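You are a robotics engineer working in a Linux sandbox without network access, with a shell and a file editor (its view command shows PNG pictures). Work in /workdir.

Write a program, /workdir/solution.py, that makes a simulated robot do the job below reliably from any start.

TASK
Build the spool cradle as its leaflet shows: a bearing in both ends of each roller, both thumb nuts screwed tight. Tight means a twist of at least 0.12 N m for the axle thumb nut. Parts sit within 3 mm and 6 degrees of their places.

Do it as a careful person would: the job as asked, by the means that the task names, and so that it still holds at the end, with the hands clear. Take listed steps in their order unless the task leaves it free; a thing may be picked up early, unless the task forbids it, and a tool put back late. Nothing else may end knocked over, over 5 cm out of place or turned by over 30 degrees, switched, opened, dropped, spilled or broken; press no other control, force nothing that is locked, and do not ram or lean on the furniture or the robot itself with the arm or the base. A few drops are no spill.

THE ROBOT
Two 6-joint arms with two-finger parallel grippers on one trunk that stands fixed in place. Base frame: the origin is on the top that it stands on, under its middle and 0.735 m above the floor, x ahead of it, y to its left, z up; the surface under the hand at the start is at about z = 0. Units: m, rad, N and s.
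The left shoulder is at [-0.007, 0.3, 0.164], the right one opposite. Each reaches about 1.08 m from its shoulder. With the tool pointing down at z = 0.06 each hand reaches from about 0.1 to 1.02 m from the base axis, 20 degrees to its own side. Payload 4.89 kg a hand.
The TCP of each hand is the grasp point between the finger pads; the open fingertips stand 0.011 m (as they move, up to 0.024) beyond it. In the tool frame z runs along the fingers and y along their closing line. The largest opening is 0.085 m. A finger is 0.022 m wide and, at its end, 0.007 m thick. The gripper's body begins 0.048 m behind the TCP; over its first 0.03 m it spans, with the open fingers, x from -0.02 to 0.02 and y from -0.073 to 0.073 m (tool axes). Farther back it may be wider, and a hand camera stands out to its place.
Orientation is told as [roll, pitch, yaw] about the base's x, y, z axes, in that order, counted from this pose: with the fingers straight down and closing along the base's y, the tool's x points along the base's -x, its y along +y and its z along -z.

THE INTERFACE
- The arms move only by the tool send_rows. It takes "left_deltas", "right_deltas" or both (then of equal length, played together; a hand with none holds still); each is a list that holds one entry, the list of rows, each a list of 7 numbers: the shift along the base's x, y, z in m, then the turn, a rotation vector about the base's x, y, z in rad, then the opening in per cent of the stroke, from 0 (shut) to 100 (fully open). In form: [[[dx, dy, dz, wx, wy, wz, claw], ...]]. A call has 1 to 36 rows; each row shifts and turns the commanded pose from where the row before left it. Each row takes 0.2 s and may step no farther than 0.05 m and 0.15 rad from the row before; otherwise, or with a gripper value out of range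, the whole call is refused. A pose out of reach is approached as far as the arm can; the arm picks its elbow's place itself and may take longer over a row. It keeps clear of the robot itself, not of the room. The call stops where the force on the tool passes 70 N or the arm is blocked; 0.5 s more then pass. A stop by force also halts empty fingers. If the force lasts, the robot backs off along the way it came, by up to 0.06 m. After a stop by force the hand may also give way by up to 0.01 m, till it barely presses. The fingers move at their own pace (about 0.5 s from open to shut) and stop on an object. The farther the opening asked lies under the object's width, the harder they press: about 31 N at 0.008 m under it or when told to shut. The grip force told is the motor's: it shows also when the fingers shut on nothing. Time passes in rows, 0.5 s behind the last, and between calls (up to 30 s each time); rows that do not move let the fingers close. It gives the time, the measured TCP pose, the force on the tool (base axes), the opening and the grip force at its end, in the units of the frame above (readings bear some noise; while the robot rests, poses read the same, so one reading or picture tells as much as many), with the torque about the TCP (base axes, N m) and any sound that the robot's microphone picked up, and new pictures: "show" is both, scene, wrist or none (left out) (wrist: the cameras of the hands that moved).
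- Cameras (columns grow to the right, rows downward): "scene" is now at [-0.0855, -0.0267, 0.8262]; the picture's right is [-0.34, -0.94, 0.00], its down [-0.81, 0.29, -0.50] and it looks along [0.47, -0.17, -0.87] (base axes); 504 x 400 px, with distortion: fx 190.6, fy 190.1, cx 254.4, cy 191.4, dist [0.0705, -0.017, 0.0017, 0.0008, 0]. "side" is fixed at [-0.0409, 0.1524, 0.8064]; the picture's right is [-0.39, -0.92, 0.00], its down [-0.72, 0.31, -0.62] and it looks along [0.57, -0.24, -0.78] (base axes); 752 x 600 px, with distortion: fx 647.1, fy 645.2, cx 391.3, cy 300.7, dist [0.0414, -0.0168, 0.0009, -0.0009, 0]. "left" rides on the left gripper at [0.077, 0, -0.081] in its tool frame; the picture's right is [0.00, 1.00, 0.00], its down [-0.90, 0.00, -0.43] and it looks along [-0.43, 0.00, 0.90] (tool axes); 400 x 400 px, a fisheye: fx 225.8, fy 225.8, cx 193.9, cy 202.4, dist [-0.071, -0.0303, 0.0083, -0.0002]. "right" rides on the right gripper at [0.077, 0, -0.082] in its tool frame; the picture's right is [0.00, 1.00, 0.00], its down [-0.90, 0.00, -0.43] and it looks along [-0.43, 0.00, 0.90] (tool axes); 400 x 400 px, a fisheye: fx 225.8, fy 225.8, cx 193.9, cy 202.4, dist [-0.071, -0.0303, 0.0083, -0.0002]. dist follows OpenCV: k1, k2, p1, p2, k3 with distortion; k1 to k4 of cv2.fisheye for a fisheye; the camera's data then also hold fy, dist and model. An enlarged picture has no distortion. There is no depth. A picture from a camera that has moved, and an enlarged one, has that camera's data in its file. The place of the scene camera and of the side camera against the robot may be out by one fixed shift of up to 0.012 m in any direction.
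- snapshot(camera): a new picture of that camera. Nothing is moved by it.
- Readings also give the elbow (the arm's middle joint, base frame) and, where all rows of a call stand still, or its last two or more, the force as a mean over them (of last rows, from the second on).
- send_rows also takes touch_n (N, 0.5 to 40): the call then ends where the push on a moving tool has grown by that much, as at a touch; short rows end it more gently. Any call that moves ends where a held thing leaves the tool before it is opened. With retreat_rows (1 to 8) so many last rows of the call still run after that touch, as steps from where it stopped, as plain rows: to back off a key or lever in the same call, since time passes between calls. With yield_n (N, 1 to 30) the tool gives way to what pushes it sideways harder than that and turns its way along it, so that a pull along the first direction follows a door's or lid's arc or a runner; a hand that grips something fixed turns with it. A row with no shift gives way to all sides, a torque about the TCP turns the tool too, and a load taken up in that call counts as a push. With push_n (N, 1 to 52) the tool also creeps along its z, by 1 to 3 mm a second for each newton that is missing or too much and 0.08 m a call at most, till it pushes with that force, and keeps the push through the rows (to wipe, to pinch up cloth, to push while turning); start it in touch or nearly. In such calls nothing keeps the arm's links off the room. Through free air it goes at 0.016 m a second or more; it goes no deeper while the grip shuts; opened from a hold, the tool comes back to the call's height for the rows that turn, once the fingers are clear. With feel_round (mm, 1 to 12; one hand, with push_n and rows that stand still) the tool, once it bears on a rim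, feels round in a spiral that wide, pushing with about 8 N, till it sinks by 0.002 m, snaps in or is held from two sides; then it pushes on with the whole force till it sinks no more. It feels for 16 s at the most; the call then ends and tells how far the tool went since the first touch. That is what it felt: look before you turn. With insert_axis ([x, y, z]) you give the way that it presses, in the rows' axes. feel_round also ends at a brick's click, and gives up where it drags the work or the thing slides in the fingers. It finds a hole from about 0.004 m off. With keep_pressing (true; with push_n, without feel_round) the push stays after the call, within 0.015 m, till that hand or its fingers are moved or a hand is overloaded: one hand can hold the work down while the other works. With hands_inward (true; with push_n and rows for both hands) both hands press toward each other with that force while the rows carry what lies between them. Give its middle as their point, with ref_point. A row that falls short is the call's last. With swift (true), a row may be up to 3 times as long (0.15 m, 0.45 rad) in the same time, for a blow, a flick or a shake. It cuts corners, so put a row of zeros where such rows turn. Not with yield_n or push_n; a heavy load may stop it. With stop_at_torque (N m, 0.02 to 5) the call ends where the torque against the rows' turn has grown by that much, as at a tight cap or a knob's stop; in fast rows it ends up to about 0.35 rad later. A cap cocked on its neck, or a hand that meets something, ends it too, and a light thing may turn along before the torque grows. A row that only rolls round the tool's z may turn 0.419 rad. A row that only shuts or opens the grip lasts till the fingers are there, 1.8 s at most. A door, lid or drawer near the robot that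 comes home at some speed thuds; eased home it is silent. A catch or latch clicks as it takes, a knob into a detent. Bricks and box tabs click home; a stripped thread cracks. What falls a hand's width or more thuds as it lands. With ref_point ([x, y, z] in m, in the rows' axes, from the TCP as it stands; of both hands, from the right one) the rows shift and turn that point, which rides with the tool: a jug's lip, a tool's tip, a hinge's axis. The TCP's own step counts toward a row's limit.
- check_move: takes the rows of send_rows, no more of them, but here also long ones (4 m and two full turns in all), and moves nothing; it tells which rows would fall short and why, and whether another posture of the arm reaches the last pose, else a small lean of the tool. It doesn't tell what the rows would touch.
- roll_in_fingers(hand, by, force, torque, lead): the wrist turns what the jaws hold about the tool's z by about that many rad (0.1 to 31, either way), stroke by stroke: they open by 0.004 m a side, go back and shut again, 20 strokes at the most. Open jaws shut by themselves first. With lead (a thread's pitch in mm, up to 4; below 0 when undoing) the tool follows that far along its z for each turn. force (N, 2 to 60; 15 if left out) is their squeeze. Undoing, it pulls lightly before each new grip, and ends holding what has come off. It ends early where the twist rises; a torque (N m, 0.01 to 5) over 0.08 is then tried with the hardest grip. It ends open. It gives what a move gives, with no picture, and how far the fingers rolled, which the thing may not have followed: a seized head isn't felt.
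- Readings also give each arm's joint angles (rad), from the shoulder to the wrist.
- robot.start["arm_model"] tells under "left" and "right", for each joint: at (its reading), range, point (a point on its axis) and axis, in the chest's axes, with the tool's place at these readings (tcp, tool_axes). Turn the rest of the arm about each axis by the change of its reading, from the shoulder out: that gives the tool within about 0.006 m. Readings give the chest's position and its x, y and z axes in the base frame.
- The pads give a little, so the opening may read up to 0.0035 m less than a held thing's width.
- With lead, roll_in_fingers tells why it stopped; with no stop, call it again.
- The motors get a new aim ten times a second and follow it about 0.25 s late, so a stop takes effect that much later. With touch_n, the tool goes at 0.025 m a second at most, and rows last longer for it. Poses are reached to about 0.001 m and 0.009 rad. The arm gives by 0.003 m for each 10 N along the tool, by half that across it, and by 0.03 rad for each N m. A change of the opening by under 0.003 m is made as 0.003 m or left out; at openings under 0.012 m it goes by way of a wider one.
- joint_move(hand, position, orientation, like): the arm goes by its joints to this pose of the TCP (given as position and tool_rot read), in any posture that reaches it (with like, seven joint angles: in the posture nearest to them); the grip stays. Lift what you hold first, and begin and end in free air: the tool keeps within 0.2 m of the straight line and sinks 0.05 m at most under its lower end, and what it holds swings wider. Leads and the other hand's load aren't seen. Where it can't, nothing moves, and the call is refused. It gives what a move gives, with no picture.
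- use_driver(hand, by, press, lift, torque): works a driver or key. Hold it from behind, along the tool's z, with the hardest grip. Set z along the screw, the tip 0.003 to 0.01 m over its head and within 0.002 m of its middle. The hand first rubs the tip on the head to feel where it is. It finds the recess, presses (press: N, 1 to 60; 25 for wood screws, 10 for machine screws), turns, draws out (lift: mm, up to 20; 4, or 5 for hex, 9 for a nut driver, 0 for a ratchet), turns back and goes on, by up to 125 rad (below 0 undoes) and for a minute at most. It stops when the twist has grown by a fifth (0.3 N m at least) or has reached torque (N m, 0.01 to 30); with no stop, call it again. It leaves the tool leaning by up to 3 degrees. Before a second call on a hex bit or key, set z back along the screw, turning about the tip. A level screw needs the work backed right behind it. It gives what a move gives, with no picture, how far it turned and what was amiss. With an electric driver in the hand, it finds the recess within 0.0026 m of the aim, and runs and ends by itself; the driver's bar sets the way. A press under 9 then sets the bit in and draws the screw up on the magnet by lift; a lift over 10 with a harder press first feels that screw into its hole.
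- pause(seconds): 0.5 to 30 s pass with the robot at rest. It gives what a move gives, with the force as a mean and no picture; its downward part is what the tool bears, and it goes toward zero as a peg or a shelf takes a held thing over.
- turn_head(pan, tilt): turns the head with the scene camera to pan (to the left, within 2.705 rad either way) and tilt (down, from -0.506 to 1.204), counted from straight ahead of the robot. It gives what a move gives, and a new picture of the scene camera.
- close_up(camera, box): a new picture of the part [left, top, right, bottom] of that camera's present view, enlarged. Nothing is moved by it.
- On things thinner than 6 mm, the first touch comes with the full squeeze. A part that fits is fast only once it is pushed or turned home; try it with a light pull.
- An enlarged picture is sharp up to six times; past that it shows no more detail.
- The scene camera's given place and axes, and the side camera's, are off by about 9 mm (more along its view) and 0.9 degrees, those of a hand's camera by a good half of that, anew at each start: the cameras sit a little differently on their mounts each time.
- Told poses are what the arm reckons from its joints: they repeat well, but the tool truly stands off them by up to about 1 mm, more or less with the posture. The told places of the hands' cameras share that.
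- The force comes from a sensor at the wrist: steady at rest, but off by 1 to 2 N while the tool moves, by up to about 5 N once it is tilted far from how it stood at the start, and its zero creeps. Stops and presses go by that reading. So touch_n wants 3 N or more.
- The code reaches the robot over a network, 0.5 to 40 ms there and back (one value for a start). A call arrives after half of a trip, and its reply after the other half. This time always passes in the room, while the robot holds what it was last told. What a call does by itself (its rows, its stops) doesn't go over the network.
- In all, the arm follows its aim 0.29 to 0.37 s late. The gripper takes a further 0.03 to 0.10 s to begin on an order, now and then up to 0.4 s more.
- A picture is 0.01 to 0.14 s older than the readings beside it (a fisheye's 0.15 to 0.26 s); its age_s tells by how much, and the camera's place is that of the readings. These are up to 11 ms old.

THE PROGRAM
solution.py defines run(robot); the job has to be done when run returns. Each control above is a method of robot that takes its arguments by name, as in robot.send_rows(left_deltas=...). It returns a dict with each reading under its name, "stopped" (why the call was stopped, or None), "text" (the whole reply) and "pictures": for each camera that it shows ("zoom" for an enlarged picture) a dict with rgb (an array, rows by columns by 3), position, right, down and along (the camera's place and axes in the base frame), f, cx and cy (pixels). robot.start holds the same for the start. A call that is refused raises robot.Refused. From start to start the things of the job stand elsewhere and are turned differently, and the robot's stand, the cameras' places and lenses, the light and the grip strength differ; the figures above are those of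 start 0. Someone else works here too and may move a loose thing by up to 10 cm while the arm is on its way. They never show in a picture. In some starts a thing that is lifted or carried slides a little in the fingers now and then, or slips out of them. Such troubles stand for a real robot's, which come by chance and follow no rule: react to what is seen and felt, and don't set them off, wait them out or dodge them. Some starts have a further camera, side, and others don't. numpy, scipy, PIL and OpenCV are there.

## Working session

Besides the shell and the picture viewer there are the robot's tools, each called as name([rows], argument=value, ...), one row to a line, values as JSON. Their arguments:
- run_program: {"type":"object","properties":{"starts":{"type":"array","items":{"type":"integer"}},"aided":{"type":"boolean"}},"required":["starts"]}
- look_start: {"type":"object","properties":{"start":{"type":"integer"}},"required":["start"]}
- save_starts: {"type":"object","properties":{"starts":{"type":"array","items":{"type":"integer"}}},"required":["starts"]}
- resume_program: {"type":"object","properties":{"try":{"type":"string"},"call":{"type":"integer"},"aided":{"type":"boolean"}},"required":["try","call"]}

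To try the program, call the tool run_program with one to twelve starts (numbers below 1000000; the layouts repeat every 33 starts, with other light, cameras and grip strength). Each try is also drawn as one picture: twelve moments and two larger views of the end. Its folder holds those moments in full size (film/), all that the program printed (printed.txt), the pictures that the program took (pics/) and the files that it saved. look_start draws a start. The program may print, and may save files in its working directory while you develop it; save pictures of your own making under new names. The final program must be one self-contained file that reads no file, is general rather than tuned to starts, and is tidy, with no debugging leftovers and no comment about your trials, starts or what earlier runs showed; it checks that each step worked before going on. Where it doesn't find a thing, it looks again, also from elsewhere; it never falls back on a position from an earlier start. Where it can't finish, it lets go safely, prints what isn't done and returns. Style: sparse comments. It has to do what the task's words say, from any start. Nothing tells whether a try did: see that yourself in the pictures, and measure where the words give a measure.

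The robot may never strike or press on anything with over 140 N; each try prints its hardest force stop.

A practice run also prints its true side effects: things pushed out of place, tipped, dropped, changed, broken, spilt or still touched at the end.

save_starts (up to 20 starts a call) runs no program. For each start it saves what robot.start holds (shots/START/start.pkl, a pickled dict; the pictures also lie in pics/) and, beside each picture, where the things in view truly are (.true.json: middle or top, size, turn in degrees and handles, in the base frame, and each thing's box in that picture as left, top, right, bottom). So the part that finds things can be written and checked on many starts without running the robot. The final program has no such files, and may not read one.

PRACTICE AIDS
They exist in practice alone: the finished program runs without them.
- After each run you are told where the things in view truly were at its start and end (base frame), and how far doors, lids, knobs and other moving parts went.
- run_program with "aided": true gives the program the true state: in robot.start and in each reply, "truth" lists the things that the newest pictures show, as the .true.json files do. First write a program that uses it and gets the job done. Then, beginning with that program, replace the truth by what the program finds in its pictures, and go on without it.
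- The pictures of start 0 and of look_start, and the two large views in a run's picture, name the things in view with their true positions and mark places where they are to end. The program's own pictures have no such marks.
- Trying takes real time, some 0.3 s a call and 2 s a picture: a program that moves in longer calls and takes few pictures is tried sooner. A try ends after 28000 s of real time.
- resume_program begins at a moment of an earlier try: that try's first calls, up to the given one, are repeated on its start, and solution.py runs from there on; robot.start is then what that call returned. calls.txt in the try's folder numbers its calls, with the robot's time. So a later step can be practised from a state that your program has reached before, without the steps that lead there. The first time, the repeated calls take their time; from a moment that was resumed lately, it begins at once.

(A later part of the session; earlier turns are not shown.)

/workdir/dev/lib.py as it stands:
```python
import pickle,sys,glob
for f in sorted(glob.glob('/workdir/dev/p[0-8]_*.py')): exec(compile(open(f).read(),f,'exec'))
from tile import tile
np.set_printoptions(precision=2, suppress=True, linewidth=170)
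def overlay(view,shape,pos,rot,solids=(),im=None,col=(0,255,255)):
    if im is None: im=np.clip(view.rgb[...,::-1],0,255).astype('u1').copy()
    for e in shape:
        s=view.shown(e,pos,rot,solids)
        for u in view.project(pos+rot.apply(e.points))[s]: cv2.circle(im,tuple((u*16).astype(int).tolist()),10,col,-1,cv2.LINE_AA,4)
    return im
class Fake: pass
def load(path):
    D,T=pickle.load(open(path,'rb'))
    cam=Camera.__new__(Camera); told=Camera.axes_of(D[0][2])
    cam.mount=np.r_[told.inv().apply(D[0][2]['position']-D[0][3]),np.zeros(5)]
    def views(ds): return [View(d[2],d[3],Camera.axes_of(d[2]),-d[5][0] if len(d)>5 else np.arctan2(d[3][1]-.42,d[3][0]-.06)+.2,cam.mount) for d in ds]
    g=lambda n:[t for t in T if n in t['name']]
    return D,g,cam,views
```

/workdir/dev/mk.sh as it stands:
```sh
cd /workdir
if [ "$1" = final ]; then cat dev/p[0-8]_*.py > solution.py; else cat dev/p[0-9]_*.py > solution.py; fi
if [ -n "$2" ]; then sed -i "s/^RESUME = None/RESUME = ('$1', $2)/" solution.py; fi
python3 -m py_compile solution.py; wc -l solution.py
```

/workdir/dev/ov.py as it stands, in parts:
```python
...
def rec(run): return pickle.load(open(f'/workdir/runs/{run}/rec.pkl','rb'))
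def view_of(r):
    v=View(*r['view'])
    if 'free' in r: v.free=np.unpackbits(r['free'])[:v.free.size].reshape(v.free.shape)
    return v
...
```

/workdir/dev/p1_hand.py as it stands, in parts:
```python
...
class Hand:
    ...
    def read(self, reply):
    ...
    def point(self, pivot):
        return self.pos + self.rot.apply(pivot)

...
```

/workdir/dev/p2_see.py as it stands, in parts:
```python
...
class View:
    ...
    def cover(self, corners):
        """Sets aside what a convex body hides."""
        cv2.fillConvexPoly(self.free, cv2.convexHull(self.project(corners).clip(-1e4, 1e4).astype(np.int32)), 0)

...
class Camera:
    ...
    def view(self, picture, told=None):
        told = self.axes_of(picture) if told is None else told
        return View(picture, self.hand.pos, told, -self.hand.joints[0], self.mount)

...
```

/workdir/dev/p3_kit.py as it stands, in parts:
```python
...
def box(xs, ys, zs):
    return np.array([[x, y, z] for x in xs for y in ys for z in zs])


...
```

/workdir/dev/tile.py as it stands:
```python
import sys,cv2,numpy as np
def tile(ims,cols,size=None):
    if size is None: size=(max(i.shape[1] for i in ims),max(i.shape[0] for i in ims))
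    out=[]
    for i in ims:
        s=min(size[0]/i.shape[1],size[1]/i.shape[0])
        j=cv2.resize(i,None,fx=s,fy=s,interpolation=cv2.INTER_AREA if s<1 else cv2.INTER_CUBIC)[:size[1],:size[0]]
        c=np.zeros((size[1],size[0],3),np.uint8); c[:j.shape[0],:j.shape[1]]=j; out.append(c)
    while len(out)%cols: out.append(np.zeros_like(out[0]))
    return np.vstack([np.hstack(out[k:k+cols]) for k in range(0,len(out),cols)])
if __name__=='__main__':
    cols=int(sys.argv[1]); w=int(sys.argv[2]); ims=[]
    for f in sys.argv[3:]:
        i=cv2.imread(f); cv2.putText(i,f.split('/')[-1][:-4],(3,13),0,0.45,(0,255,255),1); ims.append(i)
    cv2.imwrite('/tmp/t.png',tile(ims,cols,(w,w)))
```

```bash
cd /workdir; cat dev/p4_job.py dev/p9_debug.py
```

```text
# ---------------------------------------------------------------- the job

CLEAR = 0.128
SURVEY = [mm(x, y, 250) for x, y in ((580, -50), (400, -50), (220, -50), (220, -210), (400, -210), (580, -210))]
SIDEWAYS = -np.pi / 2
PITCH, TURN, TWIST = 0.00125, 4.6, 0.21


class Builder:
    def __init__(self, robot):
        self.robot = robot
        self.hand = Hand(robot, "left")
        self.camera = Camera(self.hand)
        self.plates, self.loose, self.leaflet = {}, [], None
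        self.racked = list(RACKED)
        self.built = []
        self.held = None
        self.begun = None

    # ------------------------------------------------ knowing where things are

    @property
    def frame(self):
        return self.plates[FRAME.name]

    def on_frame(self, at):
        return self.frame.pos + self.frame.rot.apply(at)

    def cradle(self):
        mounted = [Part(kind, self.on_frame(at), self.frame.rot) for kind, at in self.built]
        return [solid for part in [self.frame] + mounted for solid in solids_of(part)]

    def parts(self):
        """The parts that wait to be fitted."""
        rack, cheek = self.plates.get(RACK.name), self.plates.get(CHEEK.name)
        racked = [Part(kind, rack.pos + rack.rot.apply(at), LEVEL) for kind, at in self.racked] if rack else []
        return racked + self.loose + [cheek] * bool(cheek)

    def obstacles(self, but=None):
        parts = [part for part in self.parts() if but is None or apart(part.pos, but) > 0.006]
        parts += [self.plates[RACK.name]] if RACK.name in self.plates else []
        return self.cradle() + [solid for part in parts for solid in solids_of(part)]

    def clearance(self, points, solids):
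        """How far points of the hand stay from the things on and around the table."""
        gaps = [points[:, 0].min() - 0.09, 0.82 - points[points[:, 2] < 0.2, 0].max(initial=0)]
        for centre, radius, top in solids:
            gaps.append(np.maximum(np.hypot(*(points - centre).T[:2]) - radius, points[:, 2] - top).min())
        if self.leaflet:
            x, y, z = self.leaflet[1].inv().apply(points - flat(self.leaflet[0])).T
            gaps.append(np.maximum(0.8 * (y + LEAFLET_SLOPE * z), abs(x) - LEAFLET_WIDTH / 2).min() - 0.005)
        return min(gaps)

    def roomiest(self, pos, yaws, opening, solids):
        """The yaw at which the hand has the most room, and that room."""
        points = skin(opening)
        solids = [solid for solid in solids if apart(solid[0], pos) < 0.15]
        rooms = np.array([self.clearance(pos + spin(yaw).apply(points), solids) for yaw in yaws])
        best = np.argmax(np.minimum(rooms, 0.015) - 0.001 * abs(np.subtract(yaws, SIDEWAYS)))
        return yaws[best], rooms[best]

    def survey(self, views=None):
        if views is None:
            views = []
            for pos in SURVEY:
                self.hand.travel(pos, SIDEWAYS, pos[2])
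                views.append(self.camera.wide())
        for view in views:
            view.correct(self.camera.mount)
        plan = Plan(views)
        self.leaflet = plan.bounds() or self.leaflet
        plates = plan.plates(self.plates)
        if FRAME.name not in plates:
            raise Mishap("the frame is not to be seen")
        self.plates, self.loose = plates, plan.rounds()
        return views

    def start(self):
        """Puts the other arm out of the way, finds the parts and calibrates the camera on the frame."""
        other = Hand(self.robot, "right")
        other.go(at_height(other.pos, 0.42))
        other.go(mm(480, -140, 860), lean=np.array([0, -1.3, 0]))
        surveyed = self.survey()
        for _ in range(3):
            views = []
            for yaw, z, out in ((-3, 0.15, 0.04), (-1, 0.15, 0.04), (1, 0.15, 0.04), (1, 0.26, 0.03), (-1, 0.26, 0.03),
                                (-3, 0.26, 0.03), (-3, 0.2, 0.09), (-3, 0.2, -0.02)):
                self.hand.travel(self.frame.pos + z * UP + out * heading(yaw), yaw, 0.15)
                views.append(self.camera.look(self.on_frame(bulk(FRAME)), 0.022))
            pos, rot, support = self.camera.calibrate(views, FRAME.shape, *self.frame[1:])
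            self.plates = {}
            surveyed = self.survey(surveyed if support > 0.5 else None)
            if support > 0.5 and apart(pos, self.frame.pos) < 0.01 and (rot * self.frame.rot.inv()).magnitude() < 0.2:
                self.plates[FRAME.name] = Part(FRAME, pos, rot)
                return
        raise Mishap("the camera could not be calibrated on the frame")

    def look(self, points, margin):
        """A close view without what the fingers and their load hide."""
        hand, view = self.hand, self.camera.look(points, margin)
        half, tip = hand.opening / 2, tip_length(hand.opening)
        for side in (1, -1):
            view.cover(hand.point(box((-0.012, 0.012), (side * half, side * (half + 0.008)), (-tip - 0.001, 0.015))))
        view.cover(hand.point(box((-0.021, 0.021), (-0.075, 0.075), (0.025, 0.05))))
        if self.held:
            view.cover(hand.point(self.held.pos + self.held.rot.apply(1.1 * bulk(self.held.kind))))
        return view

    def see_frame(self, yaw, height):
        """Measures the cradle afresh from above."""
        _, pos, rot = self.frame
        stand = 0.055 * heading(yaw)
        if self.held and self.held.kind is CHEEK:
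            stand += 0.07 * max(heading(yaw + np.pi / 2), heading(yaw - np.pi / 2), key=lambda way: way[1])
        self.hand.travel(pos + stand + height * UP, yaw, height)
        shape = [OUTLINE._replace(points=OUTLINE.points + at) for kind, at in self.built if kind is CHEEK] or [OUTLINE]
        shape += FRAME.shape[1:]
        view = self.look(self.on_frame(bulk(FRAME)), 0.015)
        solids = self.cradle()
        pos = pos + search(view, shape, pos, rot, grid(0.012, 0.001), 0.001, solids)
        self.plates[FRAME.name] = Part(FRAME, pos, rot)
        found = fit([view], shape, pos, rot, LYING, (0.003, 0.0015, 0.0007, 0.0005), self.cradle())
        if found.support < 0.5:
            raise Mishap("the frame is not where it was")
        self.plates[FRAME.name] = Part(FRAME, found.pos, found.rot)

    def see(self, part, reach):
        """Measures a part that stands about where it is thought to."""
        kind, pos, rot = part
        view = self.look(pos + rot.apply(bulk(kind)), reach + 0.003)
        span = 0.0012 if kind is CHEEK else 0.0005
        pos = pos + search(view, kind.shape, pos, rot, grid(reach, span), span)
        if kind is CHEEK:
            found = fit([view], kind.shape, pos, rot, LYING, (0.004, 0.002, 0.0007, 0.0005))
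        else:
            found = fit([view], kind.shape, pos, rot, SLIDING)
        return Part(kind, found.pos, found.rot) if found.support > 0.45 else None

    def see_held(self):
        """Measures how the part sits in the fingers."""
        hand, (kind, at, turn) = self.hand, self.held
        pos, rot = hand.point(at), hand.rot * turn
        view = self.camera.look(pos + rot.apply(bulk(kind)), 0.01)
        # Seen from one side, a shift along the fingers looks much like one across them; the first is the likelier.
        pos = pos + search(view, kind.shape, pos, rot, hand.rot.apply(np.arange(-0.014, 0.006, 0.0002)[:, None] * UP), 0.0004)
        ways = turn.inv().apply([[0, 1, 0], [0, 0, 1], [-kind.height, 0, 0]])
        found = fit([view], kind.shape, pos, rot, np.c_[ways, [ZERO, ZERO, ways[0]]], (0.0008, 0.0004, 0.0003))
        loose = fit([view], kind.shape, *found[:2], np.eye(6) if kind is CHEEK else LOOSE, (0.002, 0.001, 0.0005, 0.0003))
        if kind is CHEEK or loose.support > found.support + 0.15:
            found = loose
        if found.support < 0.4:
            raise Mishap("the %s does not sit right in the fingers" % kind.name)
        at, turn = hand.rot.inv().apply(found.pos - hand.pos), hand.rot.inv() * found.rot
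        lean, yaw = swing_twist(turn)
        top = at + turn.apply(kind.height * UP)
        turn = Rot.from_rotvec([0, lean[1] * (abs(lean[1]) > 0.02), 0]) * spin(yaw)
        self.held = Part(kind, top * [1, kind is CHEEK, 1] - turn.apply(kind.height * UP), turn)

    # ------------------------------------------------ handling

    def holding(self):
        if self.held and abs(self.hand.opening - self.held.kind.width) > 0.0045:
            self.held = None
        return self.held is not None

    def pick(self, kind):
        hand, opening = self.hand, kind.width + 0.012
        for part in [part for part in self.parts() if part.kind is kind]:
            depth = max(part.pos[2] + kind.hold, 0.0015) + tip_length(kind.width)
            yaws = hand.yaws(part.pos)
            if kind is CHEEK:
                turn = wrap(swing_twist(self.frame.rot * part.rot.inv())[1])
                ends = hand.yaws(self.frame.pos)[[0, -1]] + [-0.1, 0.1]
                yaws = [yaw for yaw in self.square(part, part.pos)
                        if any(ends[0] < yaw + turn + k * 2 * np.pi < ends[1] for k in (-1, 0, 1))]
            yaw, room = self.roomiest(at_height(part.pos, depth), yaws, opening, self.obstacles(but=part.pos))
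            hover = CLEAR + tip_length(kind.width)
            hand.travel(at_height(part.pos, hover), yaw, hover, opening=opening)
            seen = self.see(part, 0.006)
            if seen:
                break
        else:
            raise Mishap("no %s is to be seen" % kind.name)
        if kind is CHEEK:
            yaw += wrap(swing_twist(seen.rot * part.rot.inv())[1])
        hand.go(at_height(seen.pos, hand.aim[2]), yaw, rest=1)
        if hand.lower(depth, 5) > depth + 0.002:
            raise Mishap("the fingers met something beside the %s" % kind.name)
        seen = self.see(seen, 0.004)
        if seen is None:
            raise Mishap("the %s is not between the fingers" % kind.name)
        hand.settle(at_height(seen.pos, depth))
        hand.move(opening=max(kind.width - 0.012, 0), rest=2)
        at = hand.rot.inv().apply(seen.pos - hand.pos) * [1, 0, 1]
        self.held = Part(kind, at, spin(wrap(swing_twist(seen.rot)[1] - yaw)))
        if not self.holding():
            raise Mishap("the fingers missed the %s" % kind.name)
        self.forget(part)

    def forget(self, part):
        if part.kind is CHEEK:
            del self.plates[CHEEK.name]
        elif part.pos[2] > 0.002:
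            rack = self.plates[RACK.name]
            self.racked = [(kind, at) for kind, at in self.racked if apart(rack.pos + rack.rot.apply(at), part.pos) > 0.01]
        else:
            self.loose = [other for other in self.loose if other is not part]

    def square(self, plate, point):
        """The yaws at which the fingers close across a plate's width."""
        low, high = self.hand.yaws(point)[[0, -1]] + [-0.1, 0.1]
        return [yaw for yaw in swing_twist(plate.rot)[1] + np.pi * np.arange(-2, 3) if low < yaw < high]

    def offer(self, kind, seat, entry):
        """Fetches a part and brings it just over its place."""
        if not self.holding():
            self.pick(kind)
        hand, (kind, at, turn) = self.hand, self.held
        spot = self.on_frame(seat)
        if kind is CHEEK:
            yaw = min(self.square(self.frame, spot), key=lambda yaw: (spin(yaw) * turn * self.frame.rot.inv()).magnitude())
        else:
            end = entry - 0.008 if kind in (BEARING, NUT) else spot[2]
            solids = [solid for solid in self.obstacles() if apart(solid[0], spot) > 0.003]
            yaw, room = self.roomiest(at_height(spot, end - at[2]), hand.yaws(spot), kind.width + 0.008, solids)
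        height = CLEAR + max(-at[2], tip_length(kind.width))
        self.see_frame(yaw, height)
        hand.travel(at_height(self.on_frame(seat), height), yaw, height)
        if entry < AXLE_TOP:
            hand.go(at_height(hand.aim, entry + 0.018 - at[2]), step=0.005, rest=2, touch_n=5)
        if not self.holding():
            raise Mishap("the %s has slipped out of the fingers" % kind.name)
        self.see_held()
        lean, twist = swing_twist(self.held.rot)
        if kind is CHEEK:
            yaw += wrap(swing_twist(self.frame.rot)[1] - twist - yaw)
        hand.settle(at_height(self.on_frame(seat), entry + 0.005), yaw, -spin(yaw).apply(lean), self.held.pos)

    def let_go(self):
        self.hand.ease()
        self.hand.move(opening=self.held.kind.width + 0.008, rest=2)
        self.held = None

    def rise(self, tips=CLEAR):
        hand = self.hand
        height = tips + max(tip_length(hand.opening), -self.held.pos[2] if self.held else 0)
        hand.go(at_height(hand.aim, max(hand.aim[2], min(height, hand.ceiling(hand.aim)))), step=0.02)

    def set_in(self, kind, seat):
        self.offer(kind, seat, SOCKET_TOP if kind is BAR else AXLE_TOP)
        reached = self.hand.lower(seat[2] - 0.004, 8, self.held.pos)
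        if not self.holding() or abs(reached - seat[2]) > 0.0025:
            raise Mishap("the %s did not go into its place" % kind.name)
        self.let_go()

    def push_on(self, seat):
        """Starts a bearing on the axle, then pushes it home with the fingertips."""
        hand, tip, top = self.hand, -tip_length(0.013) * UP, seat[2] + BEARING.height
        if self.begun is None:
            self.offer(BEARING, seat, AXLE_TOP)
            reached = hand.lower(AXLE_TOP - 0.012, 13, self.held.pos)
            if not self.holding() or reached > AXLE_TOP - 0.001:
                raise Mishap("the bearing did not go over the axle's tip")
            self.let_go()
            self.begun = reached
            self.rise(AXLE_TOP + 0.012)
        else:
            self.see_frame(hand.yaw, CLEAR + 0.025)
        spot = self.on_frame(seat)
        if self.begun > 0.08 or top > 0.08:
            hand.go(at_height(spot, AXLE_TOP + 0.012), opening=0.013, pivot=tip, rest=2)
            hand.settle(at_height(spot, AXLE_TOP + 0.01), pivot=tip)
            self.begun = hand.press(at_height(spot, max(top, 0.078)), tip, home=top > 0.08) - BEARING.height
        if top < 0.08:
            self.rise()
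            yaw, lean, corner = self.leaning(at_height(spot, top))
            hand.go(None, yaw, opening=0.013)
            hand.settle(at_height(spot, CLEAR), yaw, lean, pivot=corner)
            self.begun = hand.press(at_height(spot, top), corner) - BEARING.height
        if abs(self.begun - seat[2]) > 0.0025:
            raise Mishap("the bearing did not go home")

    def leaning(self, spot):
        """A leaning pose in which the fingertips' corners reach down an axle that is longer than the fingers."""
        hand, points, options = self.hand, skin(0.013), []
        solids = [solid for solid in self.obstacles() if 0.003 < apart(solid[0], spot) < 0.25 and solid[2] > 0.012]
        for yaw in hand.yaws(spot):
            for side in (1, -1):
                lean = 0.6 * side * heading(yaw + np.pi / 2)
                corner = np.array([0.01 * side, 0, -tip_length(0.013)])
                rot = Rot.from_rotvec(lean) * spin(yaw)
                room = self.clearance(spot + rot.apply(points - corner), solids)
                wrist = spot + rot.apply(0.242 * UP - corner)
                if hand.ceiling(wrist) > wrist[2] - 0.1:
                    options.append((min(room, 0.015) + 0.003 * heading(yaw)[1] * side + 0.004 * side, yaw, lean, corner))
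        return max(options, key=lambda option: option[0])[1:]

    def screw_on(self, seat):
        """Starts a nut in the fingers, then twists it under their tips, whose push holds the light cradle fast."""
        hand = self.hand
        if self.begun is None:
            self.offer(NUT, seat, AXLE_TOP)
            reached = hand.lower(AXLE_TOP - 0.007, 5, self.held.pos)
            if not self.holding() or abs(reached - AXLE_TOP + 0.003) > 0.002:
                raise Mishap("the thumb nut did not go over the axle's tip")
            self.start_thread()
            self.begun = AXLE_TOP - 0.005
        else:
            self.see_frame(hand.yaw, CLEAR + 0.025)
        for _ in range(12):
            free = self.bear_on(seat, 22)
            began = hand.yaw
            hand.move(yaw=began - TURN, stop_at_torque=0.08)
            seated = "torque" in (hand.stopped or "") and self.begun < seat[2] + 0.0035
            self.begun -= (began - hand.yaw) * PITCH / (2 * np.pi)
            hand.unload(free[0])
            if seated:
                break
        else:
            raise Mishap("the thumb nut does not run down its thread")
        free, twists = self.bear_on(seat, 40), [0, 0, 0]
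        while np.mean(twists[-3:]) < TWIST and len(twists) < 25 and hand.force[2] - free[0] > 20:
            hand.move(yaw=hand.yaw - 0.05, rest=2)
            twists.append(hand.torque[2] - free[1])
        hand.unload(free[0])
        if np.mean(twists[-3:]) < TWIST - 0.04:
            raise Mishap("the thumb nut does not get tight")

    def start_thread(self):
        hand, left = self.hand, 8.0
        low, high = hand.yaws(hand.pos)[[0, -1]]
        while True:
            turn = min(hand.yaw - low, TURN)
            hand.move(hand.aim - 0.0015 * UP)
            hand.move(hand.aim - turn * PITCH / (2 * np.pi) * UP, hand.yaw - turn, rest=2)
            hand.move(opening=NUT.width + 0.009, rest=2)
            self.held, left = None, left - turn
            if left <= 0:
                return
            hand.move(hand.aim + 0.001 * UP, high)
            hand.move(opening=NUT.width - 0.012, rest=2)

    def bear_on(self, seat, force):
        """Presses the fingertips on the nut that is begun; gives the force and torque read before the touch."""
        hand, tip, spot = self.hand, -tip_length(0.016) * UP, self.on_frame(seat)
        hover = self.begun + NUT.height + 0.008
        self.rise(hover)
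        hand.go(at_height(spot, hover), hand.yaws(spot)[-4], opening=0.016, pivot=tip, rest=2)
        seen = self.see(Part(NUT, at_height(spot, self.begun), LEVEL), 0.005)
        if seen is None:
            raise Mishap("the thumb nut is not on its axle")
        self.plates[FRAME.name] = self.frame._replace(pos=self.frame.pos + flat(seen.pos - spot))
        hand.settle(at_height(seen.pos, hover), pivot=tip)
        free = hand.force[2], hand.torque[2]
        height = hand.lower(self.begun + NUT.height - 0.005, 4, tip) - NUT.height
        if abs(height - self.begun) > 0.003:
            raise Mishap("the thumb nut does not stand as high as it should")
        self.begun = height
        hand.move(hand.aim - (force - hand.force[2] + free[0]) / STIFFNESS * UP, step=0.005, rest=2)
        return free

    def mount(self, kind, seat):
        if kind is BEARING:
            self.push_on(seat)
        elif kind is NUT:
            self.screw_on(seat)
        else:
            self.set_in(kind, seat)
        self.built.append((kind, seat))
        self.begun = None
        self.rise()

    def recover(self):
        self.holding()
        self.rise()
        self.survey()

    def build(self):
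        self.start()
        failures = 0
        while len(self.built) < len(STEPS):
            try:
                self.mount(*STEPS[len(self.built)])
                failures = 0
            except Mishap:
                failures += 1
                if failures == 3:
                    raise
                self.recover()


def run(robot):
    try:
        Builder(robot).build()
    except Mishap as why:
        print("Not done:", why)


# ======== debugging
import pickle, sys, traceback, functools
np.set_printoptions(precision=1, suppress=True, linewidth=200)
LOG = open('log.txt', 'w'); REC = []; STATE = {'calls': 0, 'truth': {}}
def log(*a): print('[%d]' % STATE['calls'], *a, file=LOG, flush=True)
def short(v):
    if isinstance(v, Kind): return v.name
    if isinstance(v, (Part, Fit)): return '(' + ' '.join(short(x) for x in v) + ')'
    if isinstance(v, Rot): l, y = swing_twist(v); return 'lean%s yaw%.1f' % (np.degrees(l[:2]), np.degrees(y))
    if isinstance(v, np.ndarray): return str(v * 1e3) if v.size < 9 else '..'
    if isinstance(v, float): return '%.4f' % v
    if isinstance(v, (list, tuple)): return '[' + ', '.join(short(x) for x in v) + ']' if len(v) < 5 else '[%d]' % len(v)
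    return str(v)[:60]
def traced(owner, name, after=None, enter=False):
    f = getattr(owner, name)
    @functools.wraps(f)
    def g(self, *a, **k):
        if enter: log('>>', name, *map(short, a))
        r = f(self, *a, **k)
        if not enter or after: log('  ', name, *map(short, a), '->', short(r), after(self) if after else '')
        return r
    setattr(owner, name, g)
_fit = fit
def fit(views, shape, pos, rot, free, *a, **k):
    r = _fit(views, shape, pos, rot, free, *a, **k)
    who = sys._getframe(1).f_code.co_name
    v = views[0]
    if who != 'calibrate':
        h = STATE['builder'].hand
        log('     fit', len(REC), who, 'moved', (r.pos - pos) * 1e3, np.degrees((r.rot * rot.inv()).as_rotvec()), 'support %.2f' % r.support, ('hand %s z %.1f' % (h.rot.inv().apply(r.pos - h.pos) * 1e3, r.pos[2] * 1e3), [(t['centre'], t['tilt']) for t in STATE.get('last', []) if np.linalg.norm(t['centre'] - r.pos - [0, 0, t['size'][2] / 2]) < 0.012]) if who == 'see_held' else '')
        REC.append(dict(who=who, view=(v.picture, v.tcp, v.told, v.bearing, STATE['builder'].camera.mount), shape=[tuple(e) for e in shape], before=(pos, rot), after=tuple(r), solids=a[1] if len(a) > 1 else k.get('solids', ()), call=STATE['calls'], free=np.packbits(v.free), hand=(STATE['builder'].hand.pos, STATE['builder'].hand.rot)))
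    return r
hs = lambda h: 'pos %s aim %s F %s open %.1f %s' % (h.pos * 1e3, h.aim * 1e3, h.force, h.opening * 1e3, (h.stopped or '')[:14])
for n in ('lower', 'press', 'settle'): traced(Hand, n, hs)
for n, after in (('roomiest', None), ('leaning', None), ('see_held', lambda b: short(b.held) + ' open %.1f' % (b.hand.opening * 1e3)), ('see_frame', lambda b: short(b.frame)),
                 ('survey', lambda b: ' '.join(short(p) for p in list(b.plates.values())) + ' '.join('%s%s' % (p.kind.name, p.pos[:2] * 1e3) for p in b.loose))):
    if hasattr(Builder, n): traced(Builder, n, after)
for n in ('mount', 'recover', 'put_down'):
    if hasattr(Builder, n): traced(Builder, n, enter=True)
_move = Hand.move
def move(self, *a, **k):
    r = _move(self, *a, **k)
    if sys._getframe(1).f_code.co_name in ('press', 'screw_on', 'bear_on'): log('       m', k, hs(self), 'T', self.torque * 1e3, 'yaw %.2f' % swing_twist(self.rot)[1])
    return r
Hand.move = move
traced(Camera, 'calibrate', lambda c: c.mount * 1e3)
_survey = Builder.survey
def survey(self, views=None):
    if views is None: STATE['truth'] = {}
    r = _survey(self, views)
    if self.built: log('   TRUTH', ' '.join('%s%s/%d' % (t['name'].split()[-1], np.array(t['centre']) * 1e3, t['tilt']) for t in STATE['truth'].values() if 0.1 < t['centre'][0] < 0.8))
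    REC.append(dict(who='survey', views=[(v.picture, v.tcp, v.told, v.bearing, self.camera.mount) for v in r], truth=dict(STATE['truth'])))
    return r
Builder.survey = survey
_cal = Camera.calibrate
def calibrate(self, views, shape, pos, rot):
    REC.append(dict(who='cal', views=[(v.picture, v.tcp, v.told, v.bearing, self.mount) for v in views], before=(pos, rot)))
    return _cal(self, views, shape, pos, rot)
Camera.calibrate = calibrate
_init = Builder.__init__
def init(self, robot): STATE['builder'] = self; _init(self, robot)
Builder.__init__ = init
import io, os
KINDS = {k.name: k for k in (FRAME, RACK, BAR, BEARING, ROLLER, SPACER, CHEEK, NUT)}
class Pk(pickle.Pickler):
    def persistent_id(self, o):
        if isinstance(o, Kind): return ('kind', o.name)
        if isinstance(o, Spy): return ('robot',)
        if isinstance(o, type) and o.__name__ in ('Part', 'Hand', 'Camera', 'Builder', 'Fit', 'View', 'Edge'): return ('class', o.__name__)
class Unpk(pickle.Unpickler):
    def persistent_load(self, p): return KINDS[p[1]] if p[0] == 'kind' else STATE['robot'] if p[0] == 'robot' else globals()[p[1]]
_mount = Builder.mount
def mount(self, *a):
    if not self.held: Pk(open('state_%d.pkl' % STATE['calls'], 'wb')).dump(self.__dict__)
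    return _mount(self, *a)
Builder.mount = mount
RESUME = None
if RESUME:
    def init(self, robot):
        STATE['builder'] = self; STATE['calls'] = RESUME[1]
        self.__dict__.update(Unpk(open('/workdir/runs/%s/state_%d.pkl' % RESUME, 'rb')).load())
    Builder.__init__ = init; Builder.start = lambda self: None
_mi = Mishap.__init__
def mi(self, *a): log('!!', *a, hs(STATE['builder'].hand)); _mi(self, *a)
Mishap.__init__ = mi
class Spy:
    def __init__(self, robot): self._r = robot
    def __getattr__(self, n):
        f = getattr(self._r, n)
        if n in ('start', 'Refused'): return f
        def g(**k):
            r = f(**k); STATE['calls'] += 1
            for t in r.get('truth', []): STATE['truth'][(t['name'], tuple(t['centre']))] = t
            STATE['last'] = r.get('truth', [])
            if n == 'close_up' and sys._getframe(2).f_code.co_name in ('screw_on', 'tighten'): log('      truth', [(t['name'][-5:], t['centre'], t['yaw']) for t in r.get('truth', []) if 'nut' in t['name'] and t['centre'][2] > 0.05 or 'frame' in t['name']])
            extra = [l for l in r['text'].split('\n') if not l.startswith(('left', 'right', 'chest', 'head', 'time'))]
            if n in ('roll_in_fingers', 'pause') or (n == 'send_rows' and any('as much as was asked' not in l for l in extra)): log('     @', n, {a: b for a, b in k.items() if 'deltas' not in a}, extra, r['left_position'], r['left_ft_force'], r['left_wrist_torque'], r['left_opening'])
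            return r
        return g
_run = run
def run(robot):
    STATE['robot'] = Spy(robot)
    try: _run(STATE['robot'])
    except Exception: log(traceback.format_exc()); print(traceback.format_exc()[-600:])
    for r in REC:
        for v in r.get('views', [r.get('view')]): v[0].pop('truth', None)
    pickle.dump(REC, open('rec.pkl', 'wb'))
```

```bash
cd /workdir; cat dev/ov.py; cut -c1-220 runs/024_start0/log.txt | head -40
```

```text
# python3 dev/ov.py RUN idx... : overlays of recorded fits
import os; sys_=__import__('sys'); sys_.path.insert(0,'/workdir/dev')
from lib import *
def rec(run): return pickle.load(open(f'/workdir/runs/{run}/rec.pkl','rb'))
def view_of(r):
    v=View(*r['view'])
    if 'free' in r: v.free=np.unpackbits(r['free'])[:v.free.size].reshape(v.free.shape)
    return v
def draw(r):
    v=view_of(r); im=overlay(v,[Edge(*e) for e in r['shape']],r['after'][0],r['after'][1],r['solids'])
    return im
if __name__=='__main__':
    R=rec(sys.argv[1]); size=int(sys.argv[2]); ims=[]
    for i in sys.argv[3:]:
        raw=i.endswith('r'); r=R[int(i.rstrip('r'))]
        im=r['view'][0]['rgb'][...,::-1].copy() if raw else draw(r)
        cv2.putText(im,i+' '+r['who'],(3,18),0,.7,(0,255,255),2); ims.append(im)
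    cv2.imwrite('/tmp/t.png',tile(ims,min(len(ims),1600//size),(size,size)))
[14]    survey None -> [6] (cheek [334.  16.   0.] lean[-0. -0.] yaw-12.0) (frame [ 324. -200.    0.] lean[0. 0.] yaw162.0) (rack [640. -78.   0.] lean[0. 0.] yaw168.0)thumb nut[513.  18.] thumb nut[ 249. -285.] roller[ 
[31]    calibrate [8] [[5], [5], [5]] [ 324. -200.    0.] lean[0. 0.] yaw162.0 -> ([ 329.9 -197.     0. ] lean[0. 0.] yaw161.9 0.8101) [  -0.2  -38.4 -111.1    2.7   11.8   -3.5   -0.4   -1.5]
[31]    survey [6] -> [6] (cheek [338.  22.   0.] lean[-0. -0.] yaw-12.0) (frame [ 330. -196.    0.] lean[0. 0.] yaw162.0) (rack [644. -72.   0.] lean[0. 0.] yaw168.0)thumb nut[517.  25.] thumb nut[ 254. -280.] roller[ 5
[31] >> mount brace bar [ 15. -15.   8.]
[31]    roomiest [ 613.1 -116.5   85.7] .. 0.0240 [57] -> [-0.3051, 0.0172] 
[33]      fit 3 see moved [0.1 0.2 0. ] [0. 0. 0.] support 0.90 
[35]    lower 0.0857 5 -> 0.0862 pos [ 617.8 -116.5   86.2] aim [ 617.6 -116.9   85.5] F [-0.5  0.   0.2] open 24.4 
[36]      fit 4 see moved [0. 0. 0.] [0. 0. 0.] support 0.00 
[36] !! the brace bar is not between the fingers pos [ 617.8 -116.5   86.2] aim [ 617.6 -116.9   85.5] F [-0.5  0.   0.2] open 24.4 
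[36] >> recover
[50]    survey None -> [6] (cheek [338.  22.   0.] lean[-0. -0.] yaw-12.0) (frame [ 328. -196.    0.] lean[0. 0.] yaw162.0) (rack [644. -72.   0.] lean[0. 0.] yaw168.0)thumb nut[517.  25.] thumb nut[ 253. -280.] roller[ 
[50] >> mount brace bar [ 15. -15.   8.]
[50]    roomiest [ 613.1 -116.5   85.7] .. 0.0240 [59] -> [-0.3051, 0.0172] 
[52]      fit 6 see moved [-0.  -0.4  0. ] [0. 0. 0.] support 0.92 
[54]    lower 0.0857 5 -> 0.0855 pos [ 617.6 -116.7   85.5] aim [ 617.5 -116.9   85.2] F [ 0.3  0.1 -0.1] open 24.4 
[55]      fit 7 see moved [0. 0. 0.] [0. 0. 0.] support 0.00 
[55] !! the brace bar is not between the fingers pos [ 617.6 -116.7   85.5] aim [ 617.5 -116.9   85.2] F [ 0.3  0.1 -0.1] open 24.4 
[55] >> recover
[69]    survey None -> [6] (cheek [338.  22.   0.] lean[-0. -0.] yaw-12.0) (frame [ 328. -196.    0.] lean[0. 0.] yaw162.0) (rack [644. -72.   0.] lean[0. 0.] yaw168.0)thumb nut[517.  25.] thumb nut[ 253. -281.] roller[2
[69] >> mount brace bar [ 15. -15.   8.]
[69]    roomiest [ 613.1 -116.5   85.7] .. 0.0240 [57] -> [-0.3051, 0.0172] 
[71]      fit 9 see moved [-0.2 -0.3  0. ] [0. 0. 0.] support 0.92 
[73]    lower 0.0857 5 -> 0.0863 pos [ 617.5 -116.8   86.3] aim [ 617.3 -116.8   86. ] F [-0.1 -0.4  0.6] open 24.4 
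[74]      fit 10 see moved [0. 0. 0.] [0. 0. 0.] support 0.00 
[74] !! the brace bar is not between the fingers pos [ 617.5 -116.8   86.3] aim [ 617.3 -116.8   86. ] F [-0.1 -0.4  0.6] open 24.4 
```

```bash
cd /workdir; cat dev/lib.py; cat > /tmp/a.py <<'E'
import sys; sys.path.insert(0,'/workdir/dev')
from ov import *
R=rec('024_start0'); r=R[4]; v=view_of(r)
im=r['view'][0]['rgb'][...,::-1].copy(); im2=im.copy(); im2[v.free==0]//=3
cv2.imwrite('/tmp/t.png',tile([im,im2],2,(450,450)))
E
python3 /tmp/a.py
```

```text
import pickle,sys,glob
for f in sorted(glob.glob('/workdir/dev/p[0-8]_*.py')): exec(compile(open(f).read(),f,'exec'))
from tile import tile
np.set_printoptions(precision=2, suppress=True, linewidth=170)
def overlay(view,shape,pos,rot,solids=(),im=None,col=(0,255,255)):
    if im is None: im=np.clip(view.rgb[...,::-1],0,255).astype('u1').copy()
    for e in shape:
        s=view.shown(e,pos,rot,solids)
        for u in view.project(pos+rot.apply(e.points))[s]: cv2.circle(im,tuple((u*16).astype(int).tolist()),10,col,-1,cv2.LINE_AA,4)
    return im
class Fake: pass
def load(path):
    D,T=pickle.load(open(path,'rb'))
    cam=Camera.__new__(Camera); told=Camera.axes_of(D[0][2])
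    cam.mount=np.r_[told.inv().apply(D[0][2]['position']-D[0][3]),np.zeros(5)]
    def views(ds): return [View(d[2],d[3],Camera.axes_of(d[2]),-d[5][0] if len(d)>5 else np.arctan2(d[3][1]-.42,d[3][0]-.06)+.2,cam.mount) for d in ds]
    g=lambda n:[t for t in T if n in t['name']]
    return D,g,cam,views
```

View /tmp/t.png

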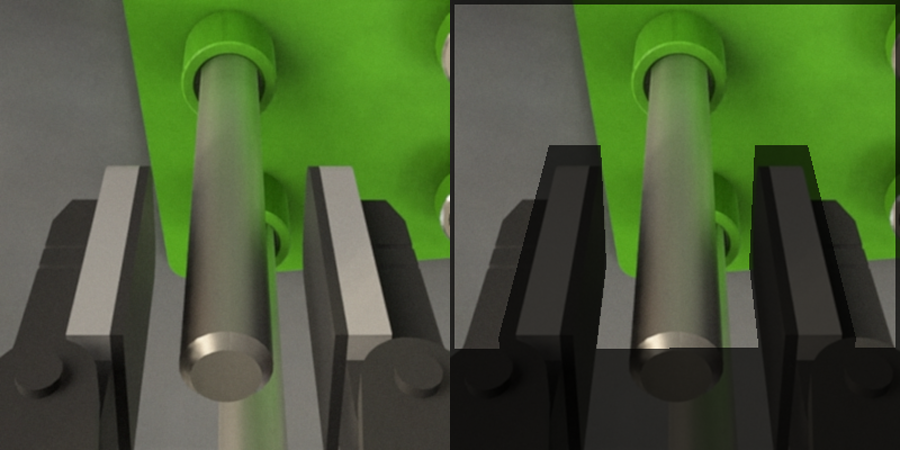

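```bash
cd /workdir; python3 - <<'E'
s=open('dev/p4_job.py').read()
s=s.replace("""        view.cover(hand.point(box((-0.021, 0.021), (-0.075, 0.075), (0.025, 0.05))))
""","""            view.cover(hand.point(box((-0.021, 0.021), (side * (half + 0.002), side * 0.075), (0.025, 0.05))))
        view.cover(hand.point(box((-0.021, 0.021), (-0.075, 0.075), (0.048, 0.06))))
""")
open('dev/p4_job.py','w').write(s)
E
sh dev/mk.sh
```

```text
1138 solution.py
```

run_program(starts=[0,2], aided=true)

```text
start 0: the program ran to its end; ended at 175 s after 109 calls; force stops 0; side effects: cr brace0 is still touched; picture: runs/025_start0/film.png
truly, at the start (base frame, m): cradle frame middle [0.33, -0.197, 0.055], turned 162.0 degrees; sealed roller bearing middle [0.678, -0.029, 0.015], turned 169.0 degrees; sealed roller bearing middle [0.637, -0.021, 0.015], turned 169.0 degrees; sealed roller bearing middle [0.67, -0.07, 0.015], turned 169.0 degrees; sealed roller bearing middle [0.629, -0.062, 0.015], turned 169.0 degrees; flanged roller middle [0.272, -0.082, 0.036], turned -114.0 degrees; axle spacer middle [0.483, -0.078, 0.004], turned 151.0 degrees; brace bar middle [0.659, -0.125, 0.051], turned 169.0 degrees; flanged roller middle [0.544, -0.19, 0.036], turned 123.0 degrees; axle spacer middle [0.187, -0.104, 0.004], turned 37.0 degrees; brace bar middle [0.618, -0.117, 0.051], turned 169.0 degrees; cradle cheek middle [0.339, 0.022, 0.004], turned -13.0 degrees; axle thumb nut middle [0.517, 0.023, 0.007], turned -107.0 degrees; axle thumb nut middle [0.255, -0.28, 0.007], turned 3.0 degrees; spool cradle leaflet middle [0.546, -0.414, 0.133], turned -170.0 degrees; bearing rack middle [0.648, -0.073, 0.011], turned 169.0 degrees
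truly, at the end (base frame, m): cradle frame middle [0.33, -0.197, 0.055], turned 162.0 degrees; sealed roller bearing middle [0.678, -0.029, 0.015], turned 169.0 degrees; sealed roller bearing middle [0.637, -0.021, 0.015], turned 169.0 degrees; sealed roller bearing middle [0.67, -0.07, 0.015], turned 169.0 degrees; sealed roller bearing middle [0.629, -0.062, 0.015], turned 169.0 degrees; flanged roller middle [0.272, -0.082, 0.036], turned -114.0 degrees; axle spacer middle [0.483, -0.078, 0.004], turned 151.0 degrees; brace bar middle [0.351, -0.189, 0.072], turned -122.0 degrees; flanged roller middle [0.544, -0.19, 0.036], turned 123.0 degrees; axle spacer middle [0.187, -0.104, 0.004], turned 37.0 degrees; brace bar middle [0.321, -0.179, 0.054], turned 13.0 degrees; cradle cheek middle [0.339, 0.022, 0.004], turned -13.0 degrees; axle thumb nut middle [0.517, 0.023, 0.007], turned -107.0 degrees; axle thumb nut middle [0.255, -0.28, 0.007], turned 3.0 degrees; spool cradle leaflet middle [0.546, -0.414, 0.133], turned -170.0 degrees; bearing rack middle [0.648, -0.073, 0.011], turned 169.0 degrees
Not done: the brace bar did not go into its place

start 2: the program ran to its end; ended at 551 s after 350 calls; force stops 0; side effects: cr nut0 is still touched; picture: runs/025_start2/film.png
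truly, at the start (base frame, m): cradle frame middle [0.449, -0.113, 0.055], turned 10.0 degrees; sealed roller bearing middle [0.633, -0.066, 0.015], turned 162.0 degrees; sealed roller bearing middle [0.593, -0.053, 0.015], turned 162.0 degrees; sealed roller bearing middle [0.62, -0.106, 0.015], turned 162.0 degrees; sealed roller bearing middle [0.58, -0.093, 0.015], turned 162.0 degrees; flanged roller middle [0.174, -0.041, 0.036], turned 10.0 degrees; axle spacer middle [0.529, 0.042, 0.004], turned -58.0 degrees; brace bar middle [0.603, -0.159, 0.051], turned 162.0 degrees; flanged roller middle [0.309, -0.113, 0.036], turned -123.0 degrees; axle spacer middle [0.306, -0.182, 0.004], turned -169.0 degrees; brace bar middle [0.563, -0.147, 0.051], turned 162.0 degrees; cradle cheek middle [0.422, 0.009, 0.004], turned -73.0 degrees; axle thumb nut middle [0.318, -0.025, 0.007], turned -89.0 degrees; axle thumb nut middle [0.339, 0.025, 0.007], turned -11.0 degrees; spool cradle leaflet middle [0.522, -0.384, 0.133], turned -164.0 degrees; square fan middle [0.85, -0.245, 0.005], turned 175.0 degrees
truly, at the end (base frame, m): cradle frame middle [0.452, -0.115, 0.055], turned 9.0 degrees; sealed roller bearing middle [0.407, -0.113, 0.08], turned -153.0 degrees; sealed roller bearing middle [0.494, -0.098, 0.08], turned 125.0 degrees; sealed roller bearing middle [0.407, -0.112, 0.015], turned -152.0 degrees; sealed roller bearing middle [0.494, -0.098, 0.015], turned 125.0 degrees; flanged roller middle [0.407, -0.113, 0.047], turned 129.0 degrees; axle spacer middle [0.494, -0.098, 0.087], turned -96.0 degrees; brace bar middle [0.47, -0.127, 0.054], turned 38.0 degrees; flanged roller middle [0.495, -0.098, 0.047], turned -155.0 degrees; axle spacer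 middle [0.407, -0.112, 0.087], turned -135.0 degrees; brace bar middle [0.44, -0.132, 0.054], turned 81.0 degrees; cradle cheek middle [0.452, -0.115, 0.094], turned 9.0 degrees; axle thumb nut middle [0.58, -0.209, 0.233], turned -106.0 degrees; axle thumb nut middle [0.339, 0.025, 0.007], turned -11.0 degrees; spool cradle leaflet middle [0.522, -0.384, 0.133], turned -164.0 degrees; bearing rack middle [0.598, -0.106, 0.011], turned 162.0 degrees
Not done: the frame is not to be seen
```

```bash
cd /workdir; grep -n '>>\|!!\|TRUTH' runs/025_start0/log.txt | cut -c1-200; echo; sed -n '/^\[4[0-9]\] >> mount/,$p' runs/025_start0/log.txt | cut -c1-230 | head -40
```

```text
4:[31] >> mount brace bar [ 15. -15.   8.]
18:[49] >> mount brace bar [-15. -15.   8.]
32:[67] !! the brace bar did not go into its place pos [ 349.3 -188.   106.7] aim [ 349.3 -187.5  106.7] F [ 0.1 -0.3  1.2] open 11.5 stopped in row
33:[67] >> recover
35:[81]    TRUTH frame[ 330. -197.   55.]/0 bearing[678. -29.  15.]/0 bearing[637. -21.  15.]/0 bearing[670. -70.  15.]/0 bearing[629. -62.  15.]/0 roller[272. -82.  36.]/0 spacer[483. -78.   4.]/0 ba
36:[81] >> mount brace bar [-15. -15.   8.]
45:[88] !! the brace bar did not go into its place pos [ 349.6 -187.8  106.6] aim [ 349.4 -187.7  106.6] F [-0.2 -0.6  0.6] open 11.5 stopped in row
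46:[88] >> recover
48:[102]    TRUTH frame[ 330. -197.   55.]/0 bearing[678. -29.  15.]/0 bearing[637. -21.  15.]/0 bearing[670. -70.  15.]/0 bearing[629. -62.  15.]/0 roller[272. -82.  36.]/0 spacer[483. -78.   4.]/0 b
49:[102] >> mount brace bar [-15. -15.   8.]
58:[109] !! the brace bar did not go into its place pos [ 349.1 -188.   106.5] aim [ 349.3 -187.9  106.5] F [ 0.3 -0.7  0.9] open 11.5 stopped in row

[49] >> mount brace bar [-15. -15.   8.]
[49]    roomiest [ 654.1 -125.3   85.7] .. 0.0240 [57] -> [-1.5942, 0.0421] 
[51]      fit 8 see moved [0.  0.4 0. ] [0. 0. 0.] support 0.79 
[53]    lower 0.0857 5 -> 0.0856 pos [ 658.7 -125.6   85.6] aim [ 658.7 -125.3   85.5] F [ 0.1 -0.6  0.3] open 23.7 
[54]      fit 9 see moved [ 0.4 -0.1  0. ] [0. 0. 0.] support 0.92 
[57]    settle [ 658.5 -124.9   85.7] -> None pos [ 658.  -124.5   85.6] aim [ 658.6 -124.9   85.7] F [ 0.2 -0.5  0.1] open 23.7 
[58]    roomiest [ 349.  -187.4   88.7] .. 0.0200 [55] -> [-0.3743, 0.0064] 
[61]      fit 10 see_frame moved [ 0.4 -1.2  0. ] [ 0.   0.  -0.1] support 0.79 
[61]    see_frame -0.3743 0.2087 -> None (frame [ 330.5 -197.2    0. ] lean[0. 0.] yaw161.8)
[64]      fit 11 see_held moved [-3.1  1.2  0.2] [0.8 2.  0. ] support 0.67 ('hand [ -2.8  -0.  -80.7] z 43.9', [([0.35, -0.188, 0.09], 0)])
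[64]      fit 12 see_held moved [ 3.  -1.6 -0.5] [-0.9 -1.5  0. ] support 0.73 ('hand [  0.6  -0.5 -81.3] z 43.3', [([0.35, -0.188, 0.09], 0)])
[64]    see_held -> None (brace bar [ -2.8  -0.  -80.7] lean[0.  2.1] yaw91.3) open 11.5
[66]    settle [ 349.4 -187.6   31. ] -0.3743 [-13.4 -34.   -0. ] [ -2.8  -0.  -80.7] -> None pos [ 349.4 -188.   111.9] aim [ 349.3 -187.5  111.8] F [-0.3 -0.2 -0.2] open 11.5 
[67]    lower 0.0040 8 [ -2.8  -0.  -80.7] -> 0.0259 pos [ 349.3 -188.   106.7] aim [ 349.3 -187.5  106.7] F [ 0.1 -0.3  1.2] open 11.5 stopped in row
[67] !! the brace bar did not go into its place pos [ 349.3 -188.   106.7] aim [ 349.3 -187.5  106.7] F [ 0.1 -0.3  1.2] open 11.5 stopped in row
[67] >> recover
[81]    survey None -> [6] (cheek [338.  22.   0.] lean[-0. -0.] yaw-12.0) (frame [ 330. -196.    0.] lean[0. 0.] yaw162.0) (rack [644. -72.   0.] lean[0. 0.] yaw168.0)thumb nut[517.  25.] thumb nut[ 252. -281.] roller[272. -80.] 
[81]    TRUTH frame[ 330. -197.   55.]/0 bearing[678. -29.  15.]/0 bearing[637. -21.  15.]/0 bearing[670. -70.  15.]/0 bearing[629. -62.  15.]/0 roller[272. -82.  36.]/0 spacer[483. -78.   4.]/0 bar[ 351. -188.  215.]/2 roller[ 54
[81] >> mount brace bar [-15. -15.   8.]
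[81]    roomiest [ 348.9 -186.4   88.7] .. 0.0200 [55] -> [-0.3735, 0.0065] 
[83]      fit 14 see_frame moved [ 0.6 -0.4  0. ] [ 0.   0.  -0.2] support 0.68 
[83]    see_frame -0.3735 0.2087 -> None (frame [ 330.6 -197.4    0. ] lean[0. 0.] yaw161.8)
[86]      fit 15 see_held moved [-0.5  0.2  0.1] [ 0.1  0.3 -0. ] support 0.67 ('hand [ -3.3   0.  -80.6] z 43.7', [([0.35, -0.189, 0.089], 0)])
[86]      fit 16 see_held moved [ 1.5 -0.6 -0.5] [-0.3 -0.7  0. ] support 0.65 ('hand [ -1.7  -0.  -81.1] z 43.2', [([0.35, -0.189, 0.089], 0)])
[86]    see_held -> None (brace bar [ -3.3   0.  -80.6] lean[0.  2.4] yaw91.3) open 11.5
[87]    settle [ 349.5 -187.8   31. ] -0.3735 [-15.6 -39.7  -0. ] [ -3.3   0.  -80.6] -> None pos [ 349.5 -187.8  112. ] aim [ 349.4 -187.7  111.7] F [ 0.2  0.1 -0.4] open 11.5 
[88]    lower 0.0040 8 [ -3.3   0.  -80.6] -> 0.0259 pos [ 349.6 -187.8  106.6] aim [ 349.4 -187.7  106.6] F [-0.2 -0.6  0.6] open 11.5 stopped in row
[88] !! the brace bar did not go into its place pos [ 349.6 -187.8  106.6] aim [ 349.4 -187.7  106.6] F [-0.2 -0.6  0.6] open 11.5 stopped in row
[88] >> recover
[102]    survey None -> [6] (cheek [338.  22.   0.] lean[-0. -0.] yaw-12.0) (frame [ 330. -196.    0.] lean[0. 0.] yaw162.0) (rack [646. -72.   0.] lean[0. 0.] yaw168.0)thumb nut[517.  25.] thumb nut[ 252. -282.] roller[273. -80.]
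[102]    TRUTH frame[ 330. -197.   55.]/0 bearing[678. -29.  15.]/0 bearing[637. -21.  15.]/0 bearing[670. -70.  15.]/0 bearing[629. -62.  15.]/0 roller[272. -82.  36.]/0 spacer[483. -78.   4.]/0 bar[ 352. -189.  215.]/2 roller[ 5
[102] >> mount brace bar [-15. -15.   8.]
[102]    roomiest [ 348.9 -186.4   88.6] .. 0.0200 [55] -> [-0.3735, 0.0065] 
[104]      fit 18 see_frame moved [ 0.5 -0.5  0. ] [ 0.   0.  -0.2] support 0.74 
[104]    see_frame -0.3735 0.2086 -> None (frame [ 330.5 -197.5    0. ] lean[0. 0.] yaw161.8)
[107]      fit 19 see_held moved [-0.   0.   0.1] [ 0.  0. -0.] support 0.67 ('hand [ -3.3   0.  -80.6] z 43.7', [([0.35, -0.188, 0.089], 0)])
[107]      fit 20 see_held moved [ 1.2 -0.6 -0.4] [-0.3 -0.5  0. ] support 0.67 ('hand [ -2.   -0.1 -81. ] z 43.2', [([0.35, -0.188, 0.089], 0)])
[107]    see_held -> None (brace bar [ -3.3   0.  -80.6] lean[0.  2.5] yaw91.3) open 11.5
[108]    settle [ 349.4 -187.9   31. ] -0.3735 [-15.7 -40.   -0. ] [ -3.3   0.  -80.6] -> None pos [ 349.3 -187.5  111.6] aim [ 349.3 -187.9  111.6] F [-0.1 -0.3  0.2] open 11.5 
[109]    lower 0.0040 8 [ -3.3   0.  -80.6] -> 0.0259 pos [ 349.1 -188.   106.5] aim [ 349.3 -187.9  106.5] F [ 0.3 -0.7  0.9] open 11.5 stopped in row
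```

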